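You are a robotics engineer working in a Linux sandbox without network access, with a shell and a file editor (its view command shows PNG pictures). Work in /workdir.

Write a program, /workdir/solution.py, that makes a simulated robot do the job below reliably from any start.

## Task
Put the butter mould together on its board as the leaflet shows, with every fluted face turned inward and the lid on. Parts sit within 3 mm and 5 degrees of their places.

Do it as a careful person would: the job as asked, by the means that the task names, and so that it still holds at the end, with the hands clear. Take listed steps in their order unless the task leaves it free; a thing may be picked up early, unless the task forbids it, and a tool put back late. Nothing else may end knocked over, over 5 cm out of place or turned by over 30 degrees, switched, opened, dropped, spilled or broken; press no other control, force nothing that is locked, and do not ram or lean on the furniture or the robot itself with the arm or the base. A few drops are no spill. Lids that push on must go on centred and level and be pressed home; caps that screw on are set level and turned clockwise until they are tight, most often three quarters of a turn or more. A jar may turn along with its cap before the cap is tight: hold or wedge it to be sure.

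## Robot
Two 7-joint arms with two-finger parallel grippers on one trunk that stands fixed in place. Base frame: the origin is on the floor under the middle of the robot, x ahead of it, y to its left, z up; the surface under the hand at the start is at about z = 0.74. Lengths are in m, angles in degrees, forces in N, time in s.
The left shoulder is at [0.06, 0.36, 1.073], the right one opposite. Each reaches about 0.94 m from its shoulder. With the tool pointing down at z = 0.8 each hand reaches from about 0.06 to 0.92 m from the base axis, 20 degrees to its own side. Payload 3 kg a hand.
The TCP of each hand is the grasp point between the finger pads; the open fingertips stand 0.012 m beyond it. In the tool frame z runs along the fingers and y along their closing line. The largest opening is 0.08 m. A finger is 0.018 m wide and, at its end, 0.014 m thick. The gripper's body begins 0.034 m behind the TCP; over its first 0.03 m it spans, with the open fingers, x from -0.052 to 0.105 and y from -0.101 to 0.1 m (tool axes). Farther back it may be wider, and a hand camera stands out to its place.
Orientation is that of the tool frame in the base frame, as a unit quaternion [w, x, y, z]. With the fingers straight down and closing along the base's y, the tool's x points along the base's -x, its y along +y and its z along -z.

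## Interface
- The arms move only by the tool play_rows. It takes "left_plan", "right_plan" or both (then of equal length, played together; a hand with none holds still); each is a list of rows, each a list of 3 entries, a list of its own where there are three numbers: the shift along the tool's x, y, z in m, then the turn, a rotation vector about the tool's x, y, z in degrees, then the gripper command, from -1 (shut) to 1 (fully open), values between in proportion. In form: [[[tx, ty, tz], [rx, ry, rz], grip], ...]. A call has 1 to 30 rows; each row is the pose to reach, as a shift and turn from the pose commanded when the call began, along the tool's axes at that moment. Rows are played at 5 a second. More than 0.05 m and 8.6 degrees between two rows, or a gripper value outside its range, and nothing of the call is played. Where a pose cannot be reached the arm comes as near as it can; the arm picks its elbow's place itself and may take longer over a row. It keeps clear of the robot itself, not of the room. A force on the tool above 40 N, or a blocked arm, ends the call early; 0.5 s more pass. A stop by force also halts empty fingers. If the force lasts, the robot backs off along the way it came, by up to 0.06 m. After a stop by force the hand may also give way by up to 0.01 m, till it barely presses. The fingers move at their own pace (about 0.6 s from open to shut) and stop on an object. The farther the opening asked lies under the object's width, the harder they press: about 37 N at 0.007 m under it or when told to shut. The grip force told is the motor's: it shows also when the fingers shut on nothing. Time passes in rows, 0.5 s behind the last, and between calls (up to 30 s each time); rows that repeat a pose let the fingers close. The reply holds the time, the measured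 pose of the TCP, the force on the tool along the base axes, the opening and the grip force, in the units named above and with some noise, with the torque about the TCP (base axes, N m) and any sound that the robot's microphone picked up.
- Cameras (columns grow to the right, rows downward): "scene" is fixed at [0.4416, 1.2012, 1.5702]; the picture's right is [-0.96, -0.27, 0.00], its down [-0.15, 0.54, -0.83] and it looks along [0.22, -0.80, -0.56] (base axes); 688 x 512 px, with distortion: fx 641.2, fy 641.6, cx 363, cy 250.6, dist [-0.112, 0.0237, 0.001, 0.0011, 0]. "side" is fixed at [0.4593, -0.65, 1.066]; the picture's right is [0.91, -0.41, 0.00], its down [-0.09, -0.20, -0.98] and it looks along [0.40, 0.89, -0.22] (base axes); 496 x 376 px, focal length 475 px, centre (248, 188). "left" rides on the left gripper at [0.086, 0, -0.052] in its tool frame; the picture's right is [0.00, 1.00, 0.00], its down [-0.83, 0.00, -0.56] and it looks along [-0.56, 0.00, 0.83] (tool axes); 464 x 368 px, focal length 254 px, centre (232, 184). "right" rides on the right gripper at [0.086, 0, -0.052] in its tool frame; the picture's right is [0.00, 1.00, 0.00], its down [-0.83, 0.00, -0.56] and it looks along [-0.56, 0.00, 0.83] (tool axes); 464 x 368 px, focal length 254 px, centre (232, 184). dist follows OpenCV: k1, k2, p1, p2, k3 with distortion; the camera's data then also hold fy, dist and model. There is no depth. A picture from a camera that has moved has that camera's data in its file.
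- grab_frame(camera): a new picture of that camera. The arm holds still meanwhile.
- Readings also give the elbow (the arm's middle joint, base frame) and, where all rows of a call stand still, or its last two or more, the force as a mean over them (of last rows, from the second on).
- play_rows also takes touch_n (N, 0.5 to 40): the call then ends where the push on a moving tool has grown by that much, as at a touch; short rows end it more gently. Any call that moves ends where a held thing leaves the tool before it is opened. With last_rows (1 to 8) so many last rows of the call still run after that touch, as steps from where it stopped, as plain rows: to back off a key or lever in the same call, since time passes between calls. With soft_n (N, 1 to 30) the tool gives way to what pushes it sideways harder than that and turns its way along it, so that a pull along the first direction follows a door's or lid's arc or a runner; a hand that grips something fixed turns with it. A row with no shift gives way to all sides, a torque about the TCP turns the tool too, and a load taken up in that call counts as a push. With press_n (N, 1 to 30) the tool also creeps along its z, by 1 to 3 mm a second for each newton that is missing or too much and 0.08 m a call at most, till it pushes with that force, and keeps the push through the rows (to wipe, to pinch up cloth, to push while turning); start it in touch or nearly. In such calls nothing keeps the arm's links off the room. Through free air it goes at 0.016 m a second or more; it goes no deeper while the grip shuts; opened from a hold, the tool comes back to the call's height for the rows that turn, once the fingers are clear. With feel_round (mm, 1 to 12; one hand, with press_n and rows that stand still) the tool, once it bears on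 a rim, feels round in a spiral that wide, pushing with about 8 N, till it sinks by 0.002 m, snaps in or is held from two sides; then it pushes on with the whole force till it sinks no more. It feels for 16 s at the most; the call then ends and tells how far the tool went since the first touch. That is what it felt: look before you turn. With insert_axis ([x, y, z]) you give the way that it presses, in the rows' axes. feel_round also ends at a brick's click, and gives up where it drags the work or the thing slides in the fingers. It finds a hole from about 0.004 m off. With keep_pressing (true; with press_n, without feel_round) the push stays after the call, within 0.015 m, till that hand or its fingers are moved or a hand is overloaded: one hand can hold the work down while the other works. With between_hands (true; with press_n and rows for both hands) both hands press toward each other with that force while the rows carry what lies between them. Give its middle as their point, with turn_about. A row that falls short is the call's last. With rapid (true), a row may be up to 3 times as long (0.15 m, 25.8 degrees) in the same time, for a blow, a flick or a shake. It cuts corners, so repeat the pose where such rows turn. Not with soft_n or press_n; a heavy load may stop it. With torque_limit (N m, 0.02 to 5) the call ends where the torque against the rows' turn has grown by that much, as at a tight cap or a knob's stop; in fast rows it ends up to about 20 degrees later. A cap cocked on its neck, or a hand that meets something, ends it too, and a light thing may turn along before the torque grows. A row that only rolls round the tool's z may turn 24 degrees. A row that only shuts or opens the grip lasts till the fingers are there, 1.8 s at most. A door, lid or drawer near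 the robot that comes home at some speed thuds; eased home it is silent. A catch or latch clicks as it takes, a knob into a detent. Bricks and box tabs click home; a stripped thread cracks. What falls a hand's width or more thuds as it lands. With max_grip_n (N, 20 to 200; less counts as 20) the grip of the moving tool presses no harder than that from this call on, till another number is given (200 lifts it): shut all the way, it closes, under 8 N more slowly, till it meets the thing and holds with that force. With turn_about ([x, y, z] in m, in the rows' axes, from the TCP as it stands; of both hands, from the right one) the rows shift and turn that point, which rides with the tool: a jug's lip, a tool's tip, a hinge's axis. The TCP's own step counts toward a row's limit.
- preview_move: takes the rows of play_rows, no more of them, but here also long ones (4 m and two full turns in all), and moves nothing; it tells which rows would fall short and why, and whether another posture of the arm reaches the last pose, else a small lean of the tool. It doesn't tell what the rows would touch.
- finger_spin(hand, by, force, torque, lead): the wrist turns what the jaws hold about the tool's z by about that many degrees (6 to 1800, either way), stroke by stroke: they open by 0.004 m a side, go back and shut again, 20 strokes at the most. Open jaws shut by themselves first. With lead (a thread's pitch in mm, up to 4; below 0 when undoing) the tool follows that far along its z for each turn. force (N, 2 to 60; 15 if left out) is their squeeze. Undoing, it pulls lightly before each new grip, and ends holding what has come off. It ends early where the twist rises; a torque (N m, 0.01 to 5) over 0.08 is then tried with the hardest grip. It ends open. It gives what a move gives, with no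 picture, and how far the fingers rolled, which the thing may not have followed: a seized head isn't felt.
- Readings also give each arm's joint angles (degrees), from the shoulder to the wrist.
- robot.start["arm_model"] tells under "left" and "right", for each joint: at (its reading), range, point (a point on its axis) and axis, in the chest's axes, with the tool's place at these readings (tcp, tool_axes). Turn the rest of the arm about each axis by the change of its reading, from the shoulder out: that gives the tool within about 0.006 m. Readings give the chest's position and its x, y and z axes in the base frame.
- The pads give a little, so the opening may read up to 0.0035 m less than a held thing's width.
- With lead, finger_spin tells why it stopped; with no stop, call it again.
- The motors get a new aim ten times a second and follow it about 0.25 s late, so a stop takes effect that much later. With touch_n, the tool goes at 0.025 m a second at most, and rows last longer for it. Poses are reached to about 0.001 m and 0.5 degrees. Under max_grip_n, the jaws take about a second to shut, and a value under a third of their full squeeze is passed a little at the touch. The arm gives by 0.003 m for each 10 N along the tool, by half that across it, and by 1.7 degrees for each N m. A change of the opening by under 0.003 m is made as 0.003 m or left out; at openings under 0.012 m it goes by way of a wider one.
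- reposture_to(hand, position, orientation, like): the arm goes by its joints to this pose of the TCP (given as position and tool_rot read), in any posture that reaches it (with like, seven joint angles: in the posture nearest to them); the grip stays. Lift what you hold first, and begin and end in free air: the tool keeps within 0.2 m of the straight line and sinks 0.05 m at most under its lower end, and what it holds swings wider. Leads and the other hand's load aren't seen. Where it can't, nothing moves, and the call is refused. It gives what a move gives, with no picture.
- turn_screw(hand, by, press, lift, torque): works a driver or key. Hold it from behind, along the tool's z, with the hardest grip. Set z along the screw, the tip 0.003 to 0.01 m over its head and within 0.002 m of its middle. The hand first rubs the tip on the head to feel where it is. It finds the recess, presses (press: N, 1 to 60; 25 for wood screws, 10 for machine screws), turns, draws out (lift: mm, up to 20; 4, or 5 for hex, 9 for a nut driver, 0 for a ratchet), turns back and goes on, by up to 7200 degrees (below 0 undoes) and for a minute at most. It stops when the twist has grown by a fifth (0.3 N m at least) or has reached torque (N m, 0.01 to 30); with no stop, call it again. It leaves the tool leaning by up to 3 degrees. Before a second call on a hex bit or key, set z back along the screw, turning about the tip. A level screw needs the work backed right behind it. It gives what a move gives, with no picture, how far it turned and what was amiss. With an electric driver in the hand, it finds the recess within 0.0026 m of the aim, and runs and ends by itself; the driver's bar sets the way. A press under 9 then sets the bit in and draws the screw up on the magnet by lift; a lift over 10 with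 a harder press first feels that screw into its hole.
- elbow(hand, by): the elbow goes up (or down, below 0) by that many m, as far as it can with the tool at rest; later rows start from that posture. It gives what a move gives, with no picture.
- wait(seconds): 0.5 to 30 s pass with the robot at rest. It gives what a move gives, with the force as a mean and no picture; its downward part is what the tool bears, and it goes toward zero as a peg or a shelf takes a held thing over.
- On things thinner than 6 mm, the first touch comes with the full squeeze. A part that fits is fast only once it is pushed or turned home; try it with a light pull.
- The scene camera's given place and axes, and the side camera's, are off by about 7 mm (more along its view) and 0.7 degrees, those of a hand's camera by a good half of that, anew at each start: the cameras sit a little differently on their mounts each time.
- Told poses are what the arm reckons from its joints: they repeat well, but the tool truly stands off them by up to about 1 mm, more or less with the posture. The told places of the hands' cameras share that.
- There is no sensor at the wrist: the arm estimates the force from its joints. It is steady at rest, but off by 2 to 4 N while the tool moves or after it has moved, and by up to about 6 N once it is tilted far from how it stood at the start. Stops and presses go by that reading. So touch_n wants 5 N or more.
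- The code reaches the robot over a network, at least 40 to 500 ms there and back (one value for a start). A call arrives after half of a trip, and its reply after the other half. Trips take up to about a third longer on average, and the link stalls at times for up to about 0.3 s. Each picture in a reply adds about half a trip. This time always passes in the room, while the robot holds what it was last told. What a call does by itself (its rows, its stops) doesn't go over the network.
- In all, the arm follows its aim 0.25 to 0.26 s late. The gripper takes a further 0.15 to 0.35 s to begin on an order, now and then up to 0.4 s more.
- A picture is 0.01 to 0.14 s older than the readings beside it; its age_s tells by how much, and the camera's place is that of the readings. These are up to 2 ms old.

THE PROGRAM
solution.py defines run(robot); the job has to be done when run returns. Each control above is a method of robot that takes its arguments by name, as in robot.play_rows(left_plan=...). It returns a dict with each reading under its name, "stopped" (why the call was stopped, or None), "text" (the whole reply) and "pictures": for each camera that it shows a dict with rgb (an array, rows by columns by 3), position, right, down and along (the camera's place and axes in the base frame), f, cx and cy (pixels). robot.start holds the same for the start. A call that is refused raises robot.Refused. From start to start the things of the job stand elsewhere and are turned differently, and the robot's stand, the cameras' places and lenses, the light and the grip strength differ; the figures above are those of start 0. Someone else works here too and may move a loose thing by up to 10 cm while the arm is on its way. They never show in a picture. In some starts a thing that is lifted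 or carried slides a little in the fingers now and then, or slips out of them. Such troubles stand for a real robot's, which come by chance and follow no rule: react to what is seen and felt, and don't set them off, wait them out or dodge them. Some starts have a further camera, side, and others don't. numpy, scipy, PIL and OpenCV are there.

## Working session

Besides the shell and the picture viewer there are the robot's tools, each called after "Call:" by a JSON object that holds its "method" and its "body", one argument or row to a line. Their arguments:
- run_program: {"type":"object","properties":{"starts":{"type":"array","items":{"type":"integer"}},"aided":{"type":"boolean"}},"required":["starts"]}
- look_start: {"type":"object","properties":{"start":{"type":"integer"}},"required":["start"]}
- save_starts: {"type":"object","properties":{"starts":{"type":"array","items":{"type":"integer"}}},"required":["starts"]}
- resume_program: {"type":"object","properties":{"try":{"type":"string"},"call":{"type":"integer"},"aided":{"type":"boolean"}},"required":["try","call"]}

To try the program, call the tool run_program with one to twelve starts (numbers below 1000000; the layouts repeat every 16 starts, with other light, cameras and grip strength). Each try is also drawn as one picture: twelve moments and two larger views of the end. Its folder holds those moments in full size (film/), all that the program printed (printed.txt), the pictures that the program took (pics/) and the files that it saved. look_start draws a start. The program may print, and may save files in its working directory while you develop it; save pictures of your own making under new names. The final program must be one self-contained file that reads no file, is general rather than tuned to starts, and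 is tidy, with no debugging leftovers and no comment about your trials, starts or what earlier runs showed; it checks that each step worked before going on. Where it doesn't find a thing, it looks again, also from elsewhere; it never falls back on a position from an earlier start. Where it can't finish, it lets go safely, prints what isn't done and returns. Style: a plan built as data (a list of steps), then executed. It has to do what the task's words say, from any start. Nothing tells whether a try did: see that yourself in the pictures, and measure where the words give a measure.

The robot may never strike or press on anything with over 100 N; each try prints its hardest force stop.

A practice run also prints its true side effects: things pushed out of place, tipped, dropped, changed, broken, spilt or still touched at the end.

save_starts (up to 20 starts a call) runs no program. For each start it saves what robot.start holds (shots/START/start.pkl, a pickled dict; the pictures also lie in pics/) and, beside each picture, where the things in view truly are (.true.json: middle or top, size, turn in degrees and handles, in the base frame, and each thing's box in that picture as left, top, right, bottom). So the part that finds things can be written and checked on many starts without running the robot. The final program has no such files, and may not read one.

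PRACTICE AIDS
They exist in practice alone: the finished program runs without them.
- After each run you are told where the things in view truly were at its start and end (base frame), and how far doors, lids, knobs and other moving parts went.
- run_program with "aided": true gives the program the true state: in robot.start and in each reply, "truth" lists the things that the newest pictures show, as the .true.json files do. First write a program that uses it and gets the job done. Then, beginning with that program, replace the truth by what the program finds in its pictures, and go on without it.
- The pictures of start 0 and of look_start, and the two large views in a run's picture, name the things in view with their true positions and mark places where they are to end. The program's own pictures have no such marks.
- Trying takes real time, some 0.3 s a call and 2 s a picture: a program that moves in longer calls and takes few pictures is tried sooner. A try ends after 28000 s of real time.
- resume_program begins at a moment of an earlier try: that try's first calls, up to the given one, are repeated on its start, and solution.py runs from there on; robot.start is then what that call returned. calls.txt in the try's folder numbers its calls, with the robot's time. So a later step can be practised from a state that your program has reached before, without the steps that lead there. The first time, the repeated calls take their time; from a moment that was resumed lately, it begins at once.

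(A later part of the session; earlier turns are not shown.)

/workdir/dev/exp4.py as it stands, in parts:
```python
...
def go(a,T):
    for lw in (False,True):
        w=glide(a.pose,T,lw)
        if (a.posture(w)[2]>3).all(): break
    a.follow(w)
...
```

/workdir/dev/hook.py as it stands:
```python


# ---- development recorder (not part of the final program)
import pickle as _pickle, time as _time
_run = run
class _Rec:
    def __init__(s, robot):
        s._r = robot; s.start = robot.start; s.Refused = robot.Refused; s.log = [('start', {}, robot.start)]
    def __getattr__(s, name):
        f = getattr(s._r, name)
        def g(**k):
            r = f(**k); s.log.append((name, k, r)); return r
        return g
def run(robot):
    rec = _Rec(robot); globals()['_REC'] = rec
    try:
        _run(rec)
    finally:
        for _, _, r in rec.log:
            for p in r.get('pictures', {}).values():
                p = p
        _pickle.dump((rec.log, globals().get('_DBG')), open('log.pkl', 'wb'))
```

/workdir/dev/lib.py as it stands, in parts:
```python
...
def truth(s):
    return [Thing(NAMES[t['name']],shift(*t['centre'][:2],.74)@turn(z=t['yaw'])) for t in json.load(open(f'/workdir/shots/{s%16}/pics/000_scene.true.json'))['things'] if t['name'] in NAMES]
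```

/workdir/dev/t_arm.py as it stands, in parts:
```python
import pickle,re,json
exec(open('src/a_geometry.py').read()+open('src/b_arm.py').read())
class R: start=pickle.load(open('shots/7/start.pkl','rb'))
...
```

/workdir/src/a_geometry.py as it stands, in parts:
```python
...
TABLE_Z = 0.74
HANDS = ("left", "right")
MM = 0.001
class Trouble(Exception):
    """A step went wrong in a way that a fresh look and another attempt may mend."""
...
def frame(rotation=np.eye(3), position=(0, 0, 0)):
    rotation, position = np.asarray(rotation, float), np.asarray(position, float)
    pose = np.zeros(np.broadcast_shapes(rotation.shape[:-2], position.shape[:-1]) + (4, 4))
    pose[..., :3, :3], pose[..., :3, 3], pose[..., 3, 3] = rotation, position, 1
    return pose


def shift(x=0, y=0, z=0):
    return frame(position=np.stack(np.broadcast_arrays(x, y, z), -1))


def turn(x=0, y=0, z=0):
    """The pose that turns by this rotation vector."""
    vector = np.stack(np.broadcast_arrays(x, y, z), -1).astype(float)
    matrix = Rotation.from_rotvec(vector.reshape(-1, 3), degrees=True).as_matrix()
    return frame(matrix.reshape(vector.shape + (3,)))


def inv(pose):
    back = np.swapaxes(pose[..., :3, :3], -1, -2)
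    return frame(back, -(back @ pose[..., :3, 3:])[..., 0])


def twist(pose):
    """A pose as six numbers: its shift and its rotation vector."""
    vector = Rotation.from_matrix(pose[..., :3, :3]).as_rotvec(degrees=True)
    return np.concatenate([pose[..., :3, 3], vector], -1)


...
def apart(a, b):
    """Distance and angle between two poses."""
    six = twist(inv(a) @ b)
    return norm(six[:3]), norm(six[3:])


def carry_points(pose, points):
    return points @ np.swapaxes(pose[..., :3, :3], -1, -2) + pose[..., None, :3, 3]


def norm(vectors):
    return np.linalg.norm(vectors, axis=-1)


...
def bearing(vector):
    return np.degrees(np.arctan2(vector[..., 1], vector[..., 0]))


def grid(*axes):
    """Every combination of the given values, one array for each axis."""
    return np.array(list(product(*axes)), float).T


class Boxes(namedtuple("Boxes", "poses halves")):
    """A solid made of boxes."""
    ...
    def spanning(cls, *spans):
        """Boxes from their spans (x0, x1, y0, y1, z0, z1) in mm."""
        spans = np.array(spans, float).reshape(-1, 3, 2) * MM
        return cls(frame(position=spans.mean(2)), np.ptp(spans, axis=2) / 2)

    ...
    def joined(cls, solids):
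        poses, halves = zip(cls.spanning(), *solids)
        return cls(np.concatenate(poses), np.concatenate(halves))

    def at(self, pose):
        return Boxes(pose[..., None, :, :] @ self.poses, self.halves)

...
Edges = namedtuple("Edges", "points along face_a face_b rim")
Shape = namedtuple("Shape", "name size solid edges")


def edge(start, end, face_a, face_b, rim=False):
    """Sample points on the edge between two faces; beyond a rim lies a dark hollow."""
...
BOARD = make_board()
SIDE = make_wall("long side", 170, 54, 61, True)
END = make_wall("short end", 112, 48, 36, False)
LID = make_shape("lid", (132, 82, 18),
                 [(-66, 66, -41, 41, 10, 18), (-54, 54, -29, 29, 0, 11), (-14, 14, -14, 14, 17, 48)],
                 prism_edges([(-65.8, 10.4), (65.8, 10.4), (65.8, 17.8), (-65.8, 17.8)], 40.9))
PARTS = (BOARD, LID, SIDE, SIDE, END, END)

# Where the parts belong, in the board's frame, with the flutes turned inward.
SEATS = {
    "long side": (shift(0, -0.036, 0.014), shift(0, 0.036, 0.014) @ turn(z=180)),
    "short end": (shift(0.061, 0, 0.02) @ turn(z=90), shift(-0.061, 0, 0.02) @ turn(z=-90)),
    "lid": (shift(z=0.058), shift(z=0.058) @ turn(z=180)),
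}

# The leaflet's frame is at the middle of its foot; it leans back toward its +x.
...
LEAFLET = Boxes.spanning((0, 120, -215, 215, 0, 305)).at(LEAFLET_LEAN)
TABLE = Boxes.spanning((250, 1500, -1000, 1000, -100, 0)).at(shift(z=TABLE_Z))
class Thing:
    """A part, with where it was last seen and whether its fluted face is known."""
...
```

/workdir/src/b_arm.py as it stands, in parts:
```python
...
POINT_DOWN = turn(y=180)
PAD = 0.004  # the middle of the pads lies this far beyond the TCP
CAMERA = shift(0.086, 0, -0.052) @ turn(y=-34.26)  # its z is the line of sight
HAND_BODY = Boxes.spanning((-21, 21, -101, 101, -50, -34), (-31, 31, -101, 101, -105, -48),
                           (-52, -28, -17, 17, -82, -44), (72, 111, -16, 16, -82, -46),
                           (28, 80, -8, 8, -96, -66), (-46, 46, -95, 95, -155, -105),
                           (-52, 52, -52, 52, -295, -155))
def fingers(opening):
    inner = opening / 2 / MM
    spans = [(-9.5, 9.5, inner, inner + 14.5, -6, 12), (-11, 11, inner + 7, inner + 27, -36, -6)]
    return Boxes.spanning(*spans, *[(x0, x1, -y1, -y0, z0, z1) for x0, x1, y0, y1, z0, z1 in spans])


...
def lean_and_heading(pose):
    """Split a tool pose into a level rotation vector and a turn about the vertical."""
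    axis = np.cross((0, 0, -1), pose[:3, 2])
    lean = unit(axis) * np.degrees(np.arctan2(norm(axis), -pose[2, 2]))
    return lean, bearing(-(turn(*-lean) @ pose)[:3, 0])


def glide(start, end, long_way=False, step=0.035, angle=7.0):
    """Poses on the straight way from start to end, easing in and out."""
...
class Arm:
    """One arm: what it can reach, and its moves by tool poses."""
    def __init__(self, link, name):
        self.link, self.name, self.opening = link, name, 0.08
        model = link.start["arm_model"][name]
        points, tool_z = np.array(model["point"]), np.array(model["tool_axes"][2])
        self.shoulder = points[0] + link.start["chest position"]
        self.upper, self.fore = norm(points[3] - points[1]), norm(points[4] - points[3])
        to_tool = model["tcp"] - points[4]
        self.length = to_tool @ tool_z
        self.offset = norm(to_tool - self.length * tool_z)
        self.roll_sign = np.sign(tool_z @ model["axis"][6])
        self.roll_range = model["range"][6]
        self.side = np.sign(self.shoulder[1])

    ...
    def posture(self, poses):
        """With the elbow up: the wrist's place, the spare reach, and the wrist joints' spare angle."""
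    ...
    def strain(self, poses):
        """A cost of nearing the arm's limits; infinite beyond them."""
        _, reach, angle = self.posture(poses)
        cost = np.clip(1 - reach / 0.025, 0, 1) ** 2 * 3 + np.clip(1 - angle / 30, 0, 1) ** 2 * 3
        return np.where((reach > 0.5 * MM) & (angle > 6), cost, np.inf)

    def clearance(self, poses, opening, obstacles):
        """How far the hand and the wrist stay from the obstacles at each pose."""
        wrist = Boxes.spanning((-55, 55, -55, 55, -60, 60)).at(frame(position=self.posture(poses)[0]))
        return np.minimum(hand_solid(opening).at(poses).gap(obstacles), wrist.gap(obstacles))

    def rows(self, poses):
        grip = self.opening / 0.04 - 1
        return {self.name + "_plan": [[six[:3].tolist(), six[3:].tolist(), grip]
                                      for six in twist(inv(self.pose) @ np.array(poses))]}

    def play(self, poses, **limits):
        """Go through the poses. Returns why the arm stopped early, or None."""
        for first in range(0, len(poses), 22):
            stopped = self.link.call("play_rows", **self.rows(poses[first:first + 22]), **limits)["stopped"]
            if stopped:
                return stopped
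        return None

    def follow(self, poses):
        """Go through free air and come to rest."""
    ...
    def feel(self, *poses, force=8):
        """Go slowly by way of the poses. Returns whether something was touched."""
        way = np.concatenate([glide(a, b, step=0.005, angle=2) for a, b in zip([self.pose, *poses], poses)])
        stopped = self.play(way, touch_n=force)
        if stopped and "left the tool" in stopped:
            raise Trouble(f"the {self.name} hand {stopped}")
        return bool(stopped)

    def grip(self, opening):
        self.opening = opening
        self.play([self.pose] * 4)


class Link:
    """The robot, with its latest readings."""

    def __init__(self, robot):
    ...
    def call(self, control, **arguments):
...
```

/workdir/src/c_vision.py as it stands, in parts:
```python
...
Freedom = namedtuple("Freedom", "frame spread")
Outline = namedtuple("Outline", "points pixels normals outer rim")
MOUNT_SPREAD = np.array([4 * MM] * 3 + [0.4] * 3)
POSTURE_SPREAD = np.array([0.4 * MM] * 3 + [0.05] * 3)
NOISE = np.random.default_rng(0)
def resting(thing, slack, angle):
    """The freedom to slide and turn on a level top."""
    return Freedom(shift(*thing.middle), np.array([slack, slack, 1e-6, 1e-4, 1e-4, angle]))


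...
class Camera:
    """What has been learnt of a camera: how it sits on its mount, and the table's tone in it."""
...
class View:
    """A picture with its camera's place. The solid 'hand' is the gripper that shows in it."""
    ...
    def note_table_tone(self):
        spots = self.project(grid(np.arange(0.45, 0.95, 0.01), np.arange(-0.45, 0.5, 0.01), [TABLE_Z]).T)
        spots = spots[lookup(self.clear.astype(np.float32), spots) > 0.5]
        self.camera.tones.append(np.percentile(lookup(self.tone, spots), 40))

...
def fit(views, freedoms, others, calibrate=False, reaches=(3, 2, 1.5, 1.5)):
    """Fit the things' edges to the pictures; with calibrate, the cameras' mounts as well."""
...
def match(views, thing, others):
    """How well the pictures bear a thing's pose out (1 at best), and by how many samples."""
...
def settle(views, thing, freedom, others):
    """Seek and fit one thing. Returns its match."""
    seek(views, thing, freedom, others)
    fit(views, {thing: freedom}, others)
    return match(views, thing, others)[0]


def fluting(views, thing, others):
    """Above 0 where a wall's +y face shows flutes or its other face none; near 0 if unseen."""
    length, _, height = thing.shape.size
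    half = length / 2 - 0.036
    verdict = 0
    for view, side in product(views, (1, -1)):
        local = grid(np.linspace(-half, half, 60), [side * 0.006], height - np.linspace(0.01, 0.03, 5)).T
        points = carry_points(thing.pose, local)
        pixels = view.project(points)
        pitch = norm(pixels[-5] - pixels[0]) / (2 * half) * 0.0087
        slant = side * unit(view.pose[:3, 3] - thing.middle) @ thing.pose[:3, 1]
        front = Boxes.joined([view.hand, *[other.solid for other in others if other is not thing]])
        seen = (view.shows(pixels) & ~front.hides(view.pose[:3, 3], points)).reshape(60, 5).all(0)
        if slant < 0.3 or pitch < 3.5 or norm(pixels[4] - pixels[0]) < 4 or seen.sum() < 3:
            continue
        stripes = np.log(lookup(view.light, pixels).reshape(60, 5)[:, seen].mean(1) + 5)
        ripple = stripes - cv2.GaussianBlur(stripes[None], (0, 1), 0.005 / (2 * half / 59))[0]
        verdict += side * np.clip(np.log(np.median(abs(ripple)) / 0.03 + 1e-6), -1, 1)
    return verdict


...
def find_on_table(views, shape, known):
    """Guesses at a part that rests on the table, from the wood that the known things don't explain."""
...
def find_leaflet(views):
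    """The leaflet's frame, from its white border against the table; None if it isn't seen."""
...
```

```bash
cd /workdir && python3 - <<'EOF'
p='src/c_vision.py'; s=open(p).read()
s=s.replace("MOUNT_SPREAD = np.array([4 * MM] * 3 + [0.4] * 3)","MOUNT_SPREAD = np.array([3 * MM, 3 * MM, 6 * MM, 0.4, 0.4, 0.4])")
s=s.replace('''def fluting(views''','''def track(views, thing, freedom, others, enough=0.6):
    """Follow a thing that may have shifted. Returns whether it was found; if not, it stays as it was."""
    before = thing.pose
    fit(views, {thing: freedom}, others)
    best = match(views, thing, others)[0], thing.pose
    for scale in (1, 3):
        if best[0] < 0.88:
            thing.pose = before
            quality = settle(views, thing, Freedom(freedom.frame, freedom.spread * scale), others)
            best = max(best, (quality - 0.02 * scale, thing.pose), key=lambda found: found[0])
    thing.pose = best[1] if best[0] > enough else before
    return best[0] > enough


def fluting(views''')
open(p,'w').write(s)

p='src/a_geometry.py'; s=open(p).read()
s=s.replace('''# Where the parts belong, in the board's frame, with the flutes turned inward.
SEATS = {
    "long side": (shift(0, -0.036, 0.014), shift(0, 0.036, 0.014) @ turn(z=180)),
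    "short end": (shift(0.061, 0, 0.02) @ turn(z=90), shift(-0.061, 0, 0.02) @ turn(z=-90)),
    "lid": (shift(z=0.058), shift(z=0.058) @ turn(z=180)),
}
''','''# Where the parts belong, in the board's frame, with the flutes turned inward.
SEATS = {
    SIDE: (shift(0, -0.036, 0.014), shift(0, 0.036, 0.014) @ turn(z=180)),
    END: (shift(0.061, 0, 0.02) @ turn(z=90), shift(-0.061, 0, 0.02) @ turn(z=-90)),
    LID: (shift(z=0.058), shift(z=0.058) @ turn(z=180)),
}
''')
s=s.replace('''Shape = namedtuple("Shape", "name size solid edges")
''','''

class Shape:
    def __init__(self, name, size, solid, edges):
        self.name, self.size, self.solid, self.edges = name, size, solid, edges
''')
s=s.rstrip()+'''


def merged(things):
    """One rigid thing made of several, in the first one's frame."""
    first, edges = things[0], []
    poses = [inv(first.pose) @ thing.pose for thing in things]
    for thing, pose in zip(things, poses):
        points, *directions, rim = thing.shape.edges
        edges.append([carry_points(pose, points), *[way @ pose[:3, :3].T for way in directions], rim])
    solid = Boxes.joined(thing.shape.solid.at(pose) for thing, pose in zip(things, poses))
    return Thing(Shape("mould", first.shape.size, solid, Edges(*map(np.concatenate, zip(*edges)))), first.pose)


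'''
open(p,'w').write(s)

p='src/b_arm.py'; s=open(p).read()
s=s.replace('''        self.link, self.name, self.opening = link, name, 0.08
''','''        self.link, self.name, self.opening = link, name, 0.08
        self.camera, self.held, self.in_hand = Camera(), None, None
''')
s=s.replace('''    def grip(self, opening):
        self.opening = opening
        self.play([self.pose] * 4)
''','''    def grip(self, opening):
        self.opening = opening
        self.play([self.pose] * 4)

    def look(self):
        picture = self.link.call("grab_frame", camera=self.name)["pictures"][self.name]
        return View(self.camera, picture, fingers(self.width).at(self.pose))
''')
s=s.replace('''            stopped = self.link.call("play_rows", **self.rows(poses[first:first + 22]), **limits)["stopped"]
            if stopped:
''','''            stopped = self.link.call("play_rows", **self.rows(poses[first:first + 22]), **limits)["stopped"]
            if self.held:
                self.held.pose = self.pose @ self.in_hand
            if stopped:
''')
open(p,'w').write(s)
EOF
cat > src/d_planning.py <<'EOF'
# ---------------------------------------------------------------- planning

APPROACH = shift(z=-0.07)  # the hand comes and goes along its fingers
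Grasps = namedtuple("Grasps", "tools costs width skews")
Move = namedtuple("Move", "cost arm thing reach grasp width goal")


def make_grasps(shape, pads, costs, width, skews=((0, 0),)):
    """Tool poses in a part's frame. A skew is a turn (x, z) that the closing jaws take out."""
    tools = pads @ POINT_DOWN @ shift(z=-PAD)
    clear = HAND_BODY.at(tools).gap(shape.solid) > 3 * MM
    return Grasps(tools[clear], costs[clear], width, np.array(skews, float))


def face_grasps(shape):
    """A wall by its two faces, near its top edge."""
    along, depth, tilt, flip = grid(np.arange(-44, 45, 5.5), (9, 13), np.arange(-10, 61, 5), (0, 180))
    pads = turn(z=flip) @ shift(along * MM, 0, shape.size[2] - depth * MM) @ turn(y=tilt)
    costs = abs(along + 5.5) / 20 + abs(tilt - 10) / 25 + (13 - depth) / 8
    return make_grasps(shape, pads, costs, 0.012, grid(range(-30, 31, 10), range(-30, 31, 15)).T)


def edge_grasps(shape):
    """A wall that lies flat, by its two long edges."""
    along, height, tilt, flip, roll = grid(np.arange(-18, 45, 9), (3, 5.5, 8), np.arange(-10, 61, 5), (0, 180),
                                           (90, -90))
    pads = (shift(z=shape.size[2] / 2) @ turn(x=roll) @ turn(z=flip) @ shift(along * MM, 0, height * MM)
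            @ turn(y=tilt))
    notch = 0.061 if shape is SIDE else 0.036
    costs = np.where(abs(along) * MM < notch - 0.015, height / 5 + abs(tilt) / 50, np.inf)
    return make_grasps(shape, pads, costs, shape.size[2], [(0, 0), (0, 15), (0, -15)])


def knob_grasps():
    heading, tilt = grid(np.arange(0, 360, 10), np.arange(0, 51, 5))
    return make_grasps(LID, shift(z=0.04) @ turn(z=heading) @ turn(y=tilt), tilt / 20, 0.028)


GRASPS = {SIDE: (face_grasps(SIDE), edge_grasps(SIDE)), END: (face_grasps(END), edge_grasps(END)),
          LID: (knob_grasps(),)}


def wide(width):
    """The opening for coming over a part."""
    return min(width + 0.03, 0.08)


def slack(width):
    """The opening for letting go of it."""
    return width + 0.012


def reach_cost(arm, tools):
    from_above = np.where(tools[..., 2, 2] < -0.45, 0, np.inf)
    return from_above + arm.strain(tools) + arm.strain(tools @ APPROACH) + arm.strain(shift(z=0.06) @ tools)


def room_cost(arm, tools, opening, obstacles):
    gap = np.minimum(*[arm.clearance(tools @ shift(z=-back), opening, obstacles) for back in (0, 0.025)])
    return np.where(gap > 1.5 * MM, 3 * np.clip(1 - gap / 0.012, 0, 1) ** 2, np.inf)


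def best_move(arm, thing, grasps, goal, obstacles):
    """The best way for an arm to bring a thing to a goal with one of these grasps, or None."""
    puts = grasps.costs + reach_cost(arm, goal @ grasps.tools)
    tools, puts = grasps.tools[np.isfinite(puts)], puts[np.isfinite(puts)]
    if not len(tools):
        return None
    pads = frame(position=(tools @ shift(z=PAD))[:, None, :3, 3])
    takes = thing.pose @ pads @ turn(x=grasps.skews[:, 0]) @ inv(pads) @ tools[:, None]
    pads = thing.pose @ pads
    takes = frame(position=pads[..., :3, 3]) @ turn(z=grasps.skews[:, 1]) @ frame(position=-pads[..., :3, 3]) @ takes
    costs = puts[:, None] + reach_cost(arm, takes) + abs(grasps.skews) @ (1 / 6, 1 / 10)
    usable = np.flatnonzero(np.isfinite(costs).any(1))
    costs[usable] += room_cost(arm, goal @ tools[usable], slack(grasps.width), obstacles)[:, None]
    order = np.argsort(costs, axis=None)[:np.isfinite(costs).sum()]
    around = Boxes.joined([obstacles, thing.solid])
    for first in range(0, min(len(order), 1500), 150):
        g, s = np.unravel_index(order[first:first + 150], costs.shape)
        totals = costs[g, s] + room_cost(arm, takes[g, s], wide(grasps.width), around)
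        best = totals.argmin()
        if np.isfinite(totals[best]):
            reach = inv(thing.pose) @ takes[g[best], s[best]]
            return Move(totals[best], arm, thing, reach, tools[g[best]], grasps.width, goal)
    return None


def raised(pose, height):
    return shift(z=max(height - pose[2, 3], 0)) @ pose


def find_route(arm, goal, obstacles):
    """Poses that take the hand and its load up, across and down to the goal."""
    start = arm.pose
    load = arm.held.shape.solid.at(arm.in_hand) if arm.held else Boxes.spanning((0,) * 6)
    opening = arm.width if arm.held else max(arm.width, arm.opening)
    between = arm.shoulder + 0.85 * ((start + goal)[:3, 3] / 2 - arm.shoulder)
    for heading, height in product((None, 0, 90, -90, 180), np.arange(TABLE_Z + 0.04, 1.1, 0.02)):
        stops = [raised(start, height), raised(goal, height)]
        if heading is not None:
            stops.insert(1, shift(*between[:2], height) @ turn(z=heading) @ POINT_DOWN)
        for ways in product((False, True), repeat=len(stops) - 1):
            across = np.concatenate([stops[:1], *map(glide, stops, stops[1:], ways)])
            _, reach, angle = arm.posture(across[1:])
            if reach.min() < -0.004 or angle.min() < 3:
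                continue
            if min(arm.clearance(across, opening, obstacles).min(), load.at(across).gap(obstacles).min()) > 0.012:
                return np.concatenate([glide(start, stops[0]), across[1:], glide(stops[-1], goal)])
    raise Trouble(f"no way was found for the {arm.name} hand")


def viewpoint(arm, target, heading, obstacles):
    """The cost and the tool pose of a good slanting look at a point, with the heading given."""
    swing, dip, distance = grid(range(-40, 41, 20), (45, 55, 65), (0.18, 0.22, 0.27))
    tools = (shift(*target) @ turn(z=heading + swing) @ POINT_DOWN @ turn(y=dip - 90) @ shift(z=-distance)
             @ inv(CAMERA))
    costs = arm.strain(tools) + abs(abs(swing) - 20) / 20 + abs(dip - 55) / 15 + distance / 0.05
    costs[arm.clearance(tools, 0.08, obstacles) < 0.015] = np.inf
    return costs.min(), tools[costs.argmin()]


EOF
cat > src/e_bench.py <<'EOF'
# ---------------------------------------------------------------- the bench

# Survey poses: x, y toward the arm's own side, heading, and the lean of the fingers.
SURVEYS = (((0.70, 0.42, -40, 15), (0.79, 0.25, -120, 10), (0.66, 0.08, 0, 15)),
           ((0.60, 0.40, -60, 5), (0.74, 0.12, -150, 5), (0.58, 0.00, -20, 10)))


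class Bench:
    """The table as the robot knows it, and the looking that keeps this knowledge fresh."""

    def __init__(self, robot):
        link = Link(robot)
        self.arms = [Arm(link, name) for name in HANDS]
        self.things, self.furniture, self.busy = [], TABLE, None

    @property
    def board(self):
        return next(thing for thing in self.things if thing.shape is BOARD)

    def obstacles(self, but=None):
        return Boxes.joined([self.furniture, *[thing.solid for thing in self.things if thing is not but]])

    def seat_of(self, thing):
        """The seat that a thing sits in, the right way round, or None."""
        for seat in SEATS.get(thing.shape, ()):
            ideal = Thing(thing.shape, self.board.pose @ seat)
            if thing.faced and norm(thing.middle - ideal.middle) < 2.5 * MM and apart(thing.pose, ideal.pose)[1] < 4:
                return seat
        return None

    def seated(self):
        held = [arm.held for arm in self.arms]
        return [thing for thing in self.things if self.seat_of(thing) is not None and thing not in held]

    def travel(self, arm, goal):
        """Bring a hand to a pose, with the other one out of the way."""
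        for other in self.arms:
            if other is not arm and self.busy is not arm:
                self.park(other)
        self.busy = arm
        arm.follow(find_route(arm, goal, self.obstacles(arm.held)))

    def park(self, arm):
        rest = shift(0.45, arm.side * 0.55, 1.05) @ POINT_DOWN
        if apart(arm.pose, rest)[0] > 0.02:
            arm.follow(find_route(arm, rest, self.obstacles(arm.held)))

    def survey(self):
        """Look the table over with both hands, from elsewhere too if a part is not found."""
        views = []
        for poses in SURVEYS:
            for arm in sorted(self.arms, key=lambda arm: arm is not self.busy):
                arm.opening = 0.08
                for x, y, heading, lean in poses:
                    place = shift(x, arm.side * y, 1.04) @ turn(z=arm.side * heading)
                    self.travel(arm, place @ POINT_DOWN @ turn(y=lean))
                    views.append(arm.look())
                    views[-1].note_table_tone()
            if self.furniture is TABLE and (leaflet := find_leaflet(views)) is not None:
                self.furniture = Boxes.joined([TABLE, LEAFLET.at(leaflet)])
            missing = self.find_things(views)
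            if not missing:
                break
        else:
            raise Trouble("not found: " + ", ".join(shape.name for shape in missing))
        for thing in self.things:
            self.face(thing, views)

    def find_things(self, views):
        """Keep the things that are still in their places and search for the rest. Returns what is missing."""
        before = self.things
        self.things = [thing for thing in before if track(views, thing, resting(thing, MM, 1), before, 0.7)]
        missing = list(PARTS)
        for thing in self.things:
            missing.remove(thing.shape)
        for shape in missing[:]:
            guesses = [(settle(views, guess, resting(guess, 0.005, 3), self.things), guess)
                       for guess in find_on_table(views, shape, self.things)]
            guesses = [found for found in guesses if found[1].solid.gap(self.obstacles()) > -3 * MM]
            if not guesses:
                continue
            things = [*self.things, max(guesses, key=lambda found: found[0])[1]]
            if not before:
                fit(views, {thing: resting(thing, 0.01, 3) for thing in things}, things, True, (8, 6, 4, 2, 1.5))
            if match(views, things[-1], things)[0] > 0.66:
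                self.things = things
                missing.remove(shape)
        return missing

    def face(self, thing, views):
        """Find out which face of a wall is fluted, by closer looks if need be."""
        verdict = 0 if thing.faced else fluting(views, thing, self.things)
        for side in (1, -1):
            if not thing.faced and abs(verdict) < 0.8:
                heading = bearing(-side * thing.pose[:3, 1]) if abs(thing.pose[2, 1]) < 0.7 else 0
                view = self.look_at(thing, heading)
                if view and track([view], thing, resting(thing, 2 * MM, 2), self.things):
                    verdict += fluting([view], thing, self.things)
        if not thing.faced and abs(verdict) < 0.8:
            raise Trouble(f"the flutes of a {thing.shape.name} could not be made out")
        if verdict < 0:
            thing.pose = thing.pose @ turn(z=180)
        thing.faced = True

    def look_at(self, thing, heading):
        """A slanting picture of a thing, by the hand that gets there best; None if neither does."""
        options = [(*viewpoint(arm, thing.middle, heading, self.obstacles()), arm) for arm in self.arms]
        cost, tool, arm = min(options, key=lambda option: option[0] + 3 * (option[2] is not self.busy))
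        if not np.isfinite(cost):
            return None
        arm.opening = 0.08
        self.travel(arm, tool)
        return arm.look()

    def track_mould(self, views):
        """Follow the board together with what is seated on it."""
        members = [self.board, *self.seated()]
        mould, before = merged(members), self.board.pose
        others = [thing for thing in self.things if thing not in members]
        if not track(views, mould, resting(mould, 1.5 * MM, 1), others, 0.5):
            raise Trouble("the board is not where it was")
        for thing in members:
            thing.pose = mould.pose @ inv(before) @ thing.pose

    def track_held(self, arm, view):
        """Measure how a part lies in the fingers."""
        play = (3 * MM, 0.4 * MM, 3 * MM, 2, 4, 3) if arm.held.shape is LID else (3 * MM, 0.3 * MM, 3 * MM, 0.3, 4, 0.3)
        if not track([view], arm.held, Freedom(arm.pose @ shift(z=PAD), np.array(play)), self.things, 0.5):
            raise Trouble(f"the {arm.held.shape.name} is not seen in the fingers")
        arm.in_hand = inv(arm.pose) @ arm.held.pose


EOF
cat > src/f_work.py <<'EOF'
# ---------------------------------------------------------------- the work

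def into_groove(toward):
    """A long side's way into its groove: one corner first, then up against the walls, then upright."""
    sx, sy = np.where(toward[:2] < 0, -1, 1)
    corner = shift(sx * 0.085, sy * 0.006)
    stages = ((-2.5, -2.5, 12, 2, 10), (-2.5, -2.5, 3.8, 2, 10), (1.5, 1, 3.3, 2, 10), (1.3, 0.5, 1, 2, 6),
              (1, 0.5, 0.5, 0, 3), (0.7, 0.5, -1.5, 0, 0))
    return [corner @ shift(sx * x * MM, sy * y * MM, z * MM) @ turn(-sy * roll, sx * pitch) @ inv(corner)
            for x, y, z, pitch, roll in stages]


def straight_down(depth):
    return lambda toward: [shift(z=depth + 0.006), shift(z=-0.003)]


# A step is done when so many parts of its shape are seated. Its entry gives the part's poses
# on the way in, from the seat; the force is the most that the hand pushes with.
Step = namedtuple("Step", "task shape count entry force")
PLAN = (
    Step("stand the first long side in its groove", SIDE, 1, into_groove, 10),
    Step("stand the second long side in its groove", SIDE, 2, into_groove, 10),
    Step("lap the first short end over the sides", END, 1, straight_down(0.048), 10),
    Step("lap the second short end over the sides", END, 2, straight_down(0.048), 10),
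    Step("put the lid on", LID, 1, straight_down(0.01), 10),
)


class Fitter(Bench):
    """Carries out the plan's steps."""

    def steps_left(self):
        shapes = [thing.shape for thing in self.seated()] if self.things else []
        return [step for step in PLAN if shapes.count(step.shape) < step.count]

    def moves(self, thing, goal):
        obstacles = self.obstacles(thing)
        found = [best_move(arm, thing, grasps, goal, obstacles) for arm in self.arms for grasps in GRASPS[thing.shape]]
        return [move for move in found if move]

    def advance(self, step):
        """Seat a part for this step or, if no one grasp does that, bring one into a handier place."""
        seated = self.seated()
        loose = [thing for thing in self.things if thing.shape is step.shape and thing not in seated]
        goals = [self.board.pose @ seat for seat in SEATS[step.shape]
                 if not any(seat is self.seat_of(thing) for thing in seated)]
        moves = [move for thing in loose for goal in goals for move in self.moves(thing, goal)]
        if moves:
            move = min(moves, key=lambda move: move.cost)
            print("MOVE", move.arm.name, round(move.cost, 1))
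            self.take(move)
            self.seat(move.arm, inv(self.board.pose) @ move.goal, step)
            self.inspect(move.thing)
        else:
            move = self.staging(loose, goals)
            print("STAGE", move.arm.name, round(move.cost, 1))
            self.take(move)
            self.set_down(move.arm, move.goal)

    def staging(self, loose, goals):
        """A move to a free spot from which the part can go to its seat."""
        for thing in loose:
            x, y, yaw = grid(np.arange(0.45, 0.8, 0.05), np.arange(-0.4, 0.45, 0.05), range(0, 360, 30))
            spots = shift(x, y, TABLE_Z) @ turn(z=yaw)
            others = Boxes.joined(other.solid for other in self.things if other is not thing)
            spots = spots[thing.shape.solid.at(spots).gap(others) > 0.05]
            way = sum(norm(spots[:, :3, 3] - place) for place in (thing.middle, self.board.middle, (0.45, 0, TABLE_Z)))
            for spot in spots[np.argsort(way + NOISE.normal(0, 0.03, len(way)))[:25]]:
                moves = self.moves(thing, spot)
                if moves:
                    here, thing.pose = thing.pose, spot
                    onward = any(self.moves(thing, goal) for goal in goals)
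                    thing.pose = here
                    if onward:
                        return min(moves, key=lambda move: move.cost)
        raise Trouble(f"no grasp was found for the {loose[0].shape.name}")

    def sight(self, arm, thing):
        if not track([arm.look()], thing, resting(thing, 2 * MM, 2), self.things):
            raise Trouble(f"the {thing.shape.name} is not where it was")

    def take(self, move):
        arm, thing = move.arm, move.thing
        arm.opening = wide(move.width)
        self.travel(arm, thing.pose @ move.reach @ APPROACH)
        for _ in range(3):
            self.sight(arm, thing)
            distance, angle = apart(arm.pose, thing.pose @ move.reach)
            if distance < 2.5 * MM and angle < 3:
                break
            back = shift(z=-min(distance, 0.04))
            if arm.feel(thing.pose @ move.reach @ back, thing.pose @ move.reach):
                raise Trouble(f"the {arm.name} hand touched something on its way to the {thing.shape.name}")
        arm.grip(0)
        if not -0.004 < arm.width - move.width < 0.002:
            raise Trouble(f"the fingers closed to {arm.width / MM:.0f} mm on the {thing.shape.name}")
        arm.held, arm.in_hand = thing, inv(move.grasp)
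        arm.follow(glide(arm.pose, shift(z=0.02) @ arm.pose))

    def seat(self, arm, seat, step):
        """Bring the held part into its seat and let go."""
        thing = arm.held
        toward = (inv(self.board.pose @ seat) @ [*arm.shoulder, 1])[:3]
        entry = step.entry(toward)
        above = seat @ shift(z=entry[0][2, 3] + 0.008)
        for _ in range(3):
            self.travel(arm, self.board.pose @ above @ inv(arm.in_hand))
            view = arm.look()
            self.track_held(arm, view)
            self.track_mould([view])
            first, *rest = [self.board.pose @ seat @ pose @ inv(arm.in_hand) for pose in entry]
            arm.follow(glide(arm.pose, first))
            touched = arm.feel(*rest, force=step.force)
            error = twist(inv(self.board.pose @ seat) @ thing.pose)
            print("SEAT", touched, (error * ([1e3] * 3 + [1] * 3)).round(1))
            if error[2] < 1.8 * MM and norm(error[3:]) < 3:
                return self.let_go(arm)
            arm.follow(glide(arm.pose, shift(z=above[2, 3] - seat[2, 3] - error[2]) @ arm.pose))
        raise Trouble(f"the {thing.shape.name} did not go into its seat")

    def set_down(self, arm, goal):
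        self.travel(arm, shift(z=0.02) @ goal @ inv(arm.in_hand))
        self.track_held(arm, arm.look())
        arm.feel(*[shift(z=z) @ goal @ inv(arm.in_hand) for z in (0.008, -0.002)], force=6)
        thing = arm.held
        self.let_go(arm)
        thing.pose = goal

    def let_go(self, arm):
        arm.held = None
        arm.grip(slack(arm.width))
        arm.follow(glide(arm.pose, arm.pose @ APPROACH))

    def inspect(self, thing):
        """Check by eye that a part sits in its seat, with its flutes inward."""
        facing = bearing(-thing.pose[:3, 1])
        view = self.look_at(thing, facing) or self.look_at(thing, facing + 180)
        if not view:
            raise Trouble(f"the {thing.shape.name} could not be looked at")
        self.track_mould([view])
        found = track([view], thing, Freedom(thing.pose, np.array([MM, MM, 2 * MM, 2, 1, 1])), self.things, 0.5)
        if thing.shape is not LID and fluting([view], thing, self.things) < -0.5:
            thing.pose = thing.pose @ turn(z=180)
        print("INSPECT", found, [(twist(inv(self.board.pose @ seat) @ thing.pose) * ([1e3] * 3 + [1] * 3)).round(1) for seat in SEATS[thing.shape] if apart(self.board.pose @ seat, thing.pose)[1] < 90], match([view], thing, self.things), fluting([view], thing, self.things) if thing.shape is not LID else 0)
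        if not found or self.seat_of(thing) is None:
            raise Trouble(f"the {thing.shape.name} does not sit right")


def run(robot):
    fitter = Fitter(robot)
    fitter.survey()
    try:
        while steps := fitter.steps_left():
            fitter.advance(steps[0])
    except Trouble as trouble:
        print(trouble)
        return
    for arm in fitter.arms:
        fitter.park(arm)
EOF
cat > dev/t_plan.py <<'EOF'
exec(open('/workdir/dev/lib.py').read())
print({k.name:[len(g.tools) for g in v] for k,v in GRASPS.items()})
for s in map(int,sys.argv[1:]):
    class R: start=pickle.load(open(f'shots/{s}/start.pkl','rb'))
    F=Fitter(R); F.things=[Thing(t.shape,t.pose@turn(z=180)) for t in truth(s)]
    for t in F.things: t.faced=True
    def setp(arm,T):
        q=Rotation.from_matrix(T[:3,:3]).as_quat(); arm.link.readings[arm.name+'_tool_rot']=[q[3],*q[:3]]; arm.link.readings[arm.name+'_position']=T[:3,3]
    out=[]; t0=time.time()
    while (st:=F.steps_left()):
        step=st[0]; seated=F.seated()
        loose=[t for t in F.things if t.shape is step.shape and t not in seated]
        goals=[F.board.pose@se for se in SEATS[step.shape] if not any(se is F.seat_of(t) for t in seated)]
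        ms=[m for t in loose for g in goals for m in F.moves(t,g)]
        try: m=min(ms,key=lambda m:m.cost) if ms else F.staging(loose,goals)
        except Trouble as e: out.append(str(e)); break
        a=m.arm; take=m.thing.pose@m.reach; put=m.goal@m.grasp
        sk=apart(m.reach,m.grasp)[1]
        try:
            setp(a,shift(.45,a.side*.55,1.05)@POINT_DOWN); a.held=None; a.opening=wide(m.width); a.link.readings[a.name+'_width']=a.opening
            r1=find_route(a,take@APPROACH,F.obstacles())
            setp(a,shift(z=.02)@take); a.held=m.thing; a.in_hand=inv(m.grasp); a.link.readings[a.name+'_width']=m.width
            r2=find_route(a,shift(z={SIDE:.02,END:.062,LID:.024}[step.shape] if ms else .02)@put,F.obstacles(m.thing))
            rr=f'{len(r1)},{len(r2)}@{r2[:,2,3].max()-.74:.2f}'
        except Trouble as e: rr='NOROUTE'
        a.held=None
        out.append(f"{'' if ms else 'STAGE '}{step.shape.name[:2]} {a.name[0]} c{m.cost:.1f} t{norm(lean_and_heading(put)[0]):.0f} sk{sk:.0f} {rr}")
        m.thing.pose=m.goal
    print(s,' | '.join(out),f'{time.time()-t0:.0f}s',flush=True)
EOF
(python3 dev/t_plan.py 0 1 2 3 4 5 6 7 > /tmp/a.txt 2>&1 & python3 dev/t_plan.py 8 9 10 11 12 13 14 15 > /tmp/b.txt 2>&1; wait; cat /tmp/a.txt /tmp/b.txt)
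```

```text
{'long side': [626, 940], 'short end': [748, 1124], 'lid': [396]}
0 lo l c0.0 t10 sk0 19,18@0.08 | lo l c3.4 t10 sk20 26,21@0.14 | sh l c0.0 t10 sk0 24,14@0.12 | sh l c13.0 t40 sk30 36,58@0.16 | li l c0.0 t0 sk0 16,20@0.14 3s
1 lo r c0.4 t5 sk0 19,19@0.12 | STAGE lo l c0.2 t15 sk0 20,32@0.12 | lo r c2.3 t10 sk0 23,28@0.14 | sh r c0.0 t10 sk0 17,38@0.12 | sh l c0.3 t15 sk0 20,36@0.14 | li l c0.8 t15 sk0 30,17@0.14 3s
2 lo l c0.6 t5 sk0 19,14@0.08 | lo r c1.7 t10 sk10 19,18@0.08 | sh l c0.0 t10 sk0 18,14@0.12 | sh r c6.4 t40 sk0 24,52@0.16 | li l c6.0 t40 sk0 35,54@0.16 2s
3 lo l c0.0 t10 sk0 18,32@0.10 | lo r c0.2 t5 sk0 18,21@0.14 | sh l c0.0 t10 sk0 21,13@0.12 | sh r c6.6 t0 sk25 22,33@0.14 | li l c7.2 t45 sk0 37,58@0.16 3s
4 lo l c0.0 t10 sk0 15,13@0.08 | lo r c0.8 t10 sk0 21,20@0.14 | sh l c0.0 t10 sk0 25,20@0.12 | sh l c11.5 t15 sk42 42,41@0.14 | li l c0.0 t0 sk0 29,39@0.14 4s
5 lo l c0.0 t10 sk0 22,15@0.08 | lo r c0.6 t5 sk0 20,19@0.14 | sh l c0.0 t10 sk0 25,13@0.12 | sh l c7.4 t30 sk20 29,51@0.16 | li l c0.0 t0 sk0 17,20@0.13 4s
6 lo l c0.0 t10 sk0 20,37@0.10 | lo r c4.6 t35 sk0 26,54@0.20 | sh r c0.0 t10 sk0 20,21@0.12 | sh l c1.1 t0 sk0 18,21@0.14 | li l c0.8 t15 sk0 31,18@0.14 3s
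7 lo l c0.0 t10 sk0 20,29@0.10 | lo r c1.6 t10 sk0 19,35@0.10 | sh l c0.0 t10 sk0 24,21@0.12 | sh r c5.1 t25 sk20 23,22@0.14 | li l c0.3 t5 sk0 31,27@0.14 4s
{'long side': [626, 940], 'short end': [748, 1124], 'lid': [396]}
8 lo l c0.2 t10 sk0 21,36@0.10 | STAGE lo r c0.0 t10 sk0 22,27@0.08 | lo l c3.2 t30 sk0 39,65@0.22 | sh l c0.0 t10 sk0 30,11@0.12 | sh r c0.2 t15 sk0 20,51@0.14 | li l c7.4 t40 sk0 35,62@0.18 3s
9 lo l c0.0 t10 sk0 23,18@0.08 | lo r c0.0 t10 sk0 19,13@0.08 | sh l c0.0 t10 sk0 18,14@0.12 | sh l c12.4 t30 sk33 29,13@0.12 | li l c1.3 t20 sk0 32,30@0.14 4s
10 lo l c0.3 t15 sk0 22,41@0.10 | lo r c8.9 t20 sk15 23,48@0.18 | sh r c0.0 t10 sk0 20,20@0.12 | sh l c0.2 t5 sk0 22,20@0.12 | li l c0.2 t5 sk0 20,36@0.14 3s
11 lo l c0.0 t10 sk0 19,14@0.08 | lo r c0.2 t5 sk0 19,18@0.08 | sh l c0.0 t10 sk0 16,17@0.12 | sh r c0.2 t5 sk0 18,14@0.12 | li l c5.8 t45 sk0 33,17@0.12 4s
12 lo r c0.0 t10 sk0 23,10@0.08 | lo l c7.1 t40 sk0 24,14@0.10 | sh l c0.4 t15 sk0 22,37@0.14 | STAGE sh l c0.2 t10 sk0 17,21@0.06 | sh r c1.2 t10 sk0 24,17@0.12 | li l c2.7 t30 sk0 35,17@0.13 2s
13 lo l c0.0 t10 sk0 16,21@0.12 | lo r c0.2 t5 sk0 20,20@0.14 | sh r c0.0 t10 sk0 29,36@0.14 | sh l c0.0 t10 sk0 20,18@0.12 | li l c0.0 t0 sk0 18,24@0.13 5s
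14 lo l c0.0 t10 sk0 17,12@0.08 | lo r c0.0 t10 sk0 18,13@0.08 | sh l c0.5 t0 sk0 20,20@0.12 | sh r c5.7 t10 sk30 25,26@0.14 | li l c0.3 t5 sk0 30,40@0.14 4s
15 lo l c0.0 t10 sk0 19,24@0.12 | lo r c0.0 t10 sk0 18,17@0.08 | sh l c0.0 t10 sk0 17,22@0.12 | sh r c4.4 t10 sk20 21,29@0.12 | li l c0.0 t0 sk0 23,18@0.13 4s
```

```bash
cd /workdir && cat > dev/build.sh <<'EOF'
#!/bin/sh
cd /workdir
if [ "$1" = final ]; then cat src/[a-z]_*.py > solution.py; else cat src/[a-z]_*.py dev/hook.py > solution.py; fi
python3 -m pyflakes solution.py 2>/dev/null; python3 -c "import ast;ast.parse(open('/workdir/solution.py').read())"; wc -l solution.py
EOF
chmod +x dev/build.sh; dev/build.sh
```

```text
1142 solution.py
```

Call:
{"method": "run_program", "body": {
  "starts": [11,13]
}}

```text
start 11: the program ran to its end; ended at 229 s after 86 calls; force stops 0; side effects: none; picture: runs/009_start11/film.png
truly, at the start (base frame, m): mould board middle [0.657, 0.071, 0.75], turned -33.0 degrees; long mould side middle [0.631, 0.309, 0.767], turned -91.0 degrees; long mould side middle [0.819, -0.244, 0.767], turned 62.0 degrees; short mould end middle [0.658, -0.193, 0.764], turned -94.0 degrees; short mould end middle [0.707, 0.321, 0.764], turned 117.0 degrees; mould lid middle [0.936, 0.233, 0.764], turned 164.0 degrees
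truly, at the end (base frame, m): mould board middle [0.657, 0.071, 0.75], turned -33.0 degrees; long mould side middle [0.677, 0.102, 0.781], turned -32.0 degrees; long mould side middle [0.638, 0.041, 0.781], turned 148.0 degrees; short mould end middle [0.709, 0.039, 0.784], turned -123.0 degrees; short mould end middle [0.606, 0.104, 0.784], turned 57.0 degrees; mould lid middle [0.936, 0.233, 0.764], turned 164.0 degrees; leaflet middle [1.001, -0.054, 0.873], turned -91.0 degrees
MOVE left 0.0
SEAT False [ 1.1  0.4 -0.8 -0.1 -0.5  0.2]
INSPECT True [array([ 0.4,  0.2, -0.7,  0.3,  0.3,  0.1])] (np.float64(0.9396731402422931), np.int64(74)) 1.0
MOVE right 0.2
SEAT False [-1.  -0.2 -0.1 -0.  -0.   0.3]
INSPECT True [array([-0.9, -0. , -0.3, -0.2,  0. , -0.1])] (np.float64(0.8700017014594927), np.int64(73)) 1.0
MOVE left 0.0
SEAT False [-0.1  0.4 -0.8  0.1  0.5 -0.1]
INSPECT True [array([-0.4,  0.3, -1. ,  0.3,  0.3, -0.1])] (np.float64(0.727187008327908), np.int64(45)) 1.0
MOVE right 0.2
SEAT False [-0.2 -0.2 -0.4 -0.1  0.4  0.1]
INSPECT True [array([ 0.3, -0.1, -0.5, -0.3,  0.3, -0.4])] (np.float64(0.7960056211890244), np.int64(41)) 1.0
MOVE left 6.6
the left hand touched something on its way to the lid

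start 13: the program ran to its end; ended at 76 s after 24 calls; force stops 0; side effects: none; picture: runs/009_start13/film.png
truly, at the start (base frame, m): mould board middle [0.587, -0.113, 0.75], turned 76.0 degrees; long mould side middle [0.603, 0.262, 0.767], turned -74.0 degrees; long mould side middle [0.811, -0.224, 0.767], turned 45.0 degrees; short mould end middle [0.768, -0.065, 0.764], turned -18.0 degrees; short mould end middle [0.624, 0.102, 0.764], turned -77.0 degrees; mould lid middle [0.806, 0.322, 0.764], turned -166.0 degrees
truly, at the end (base frame, m): mould board middle [0.587, -0.113, 0.75], turned 76.0 degrees; long mould side middle [0.556, 0.095, 0.746], turned -85.0 degrees; long mould side middle [0.811, -0.224, 0.767], turned 45.0 degrees; short mould end middle [0.768, -0.065, 0.764], turned -18.0 degrees; short mould end middle [0.648, 0.108, 0.746], turned -77.0 degrees; mould lid middle [0.806, 0.322, 0.764], turned -166.0 degrees
MOVE left 0.0
the left hand stopped in row 13 (left hand): the held thing left the tool; the commanded pose is now the measured one
```

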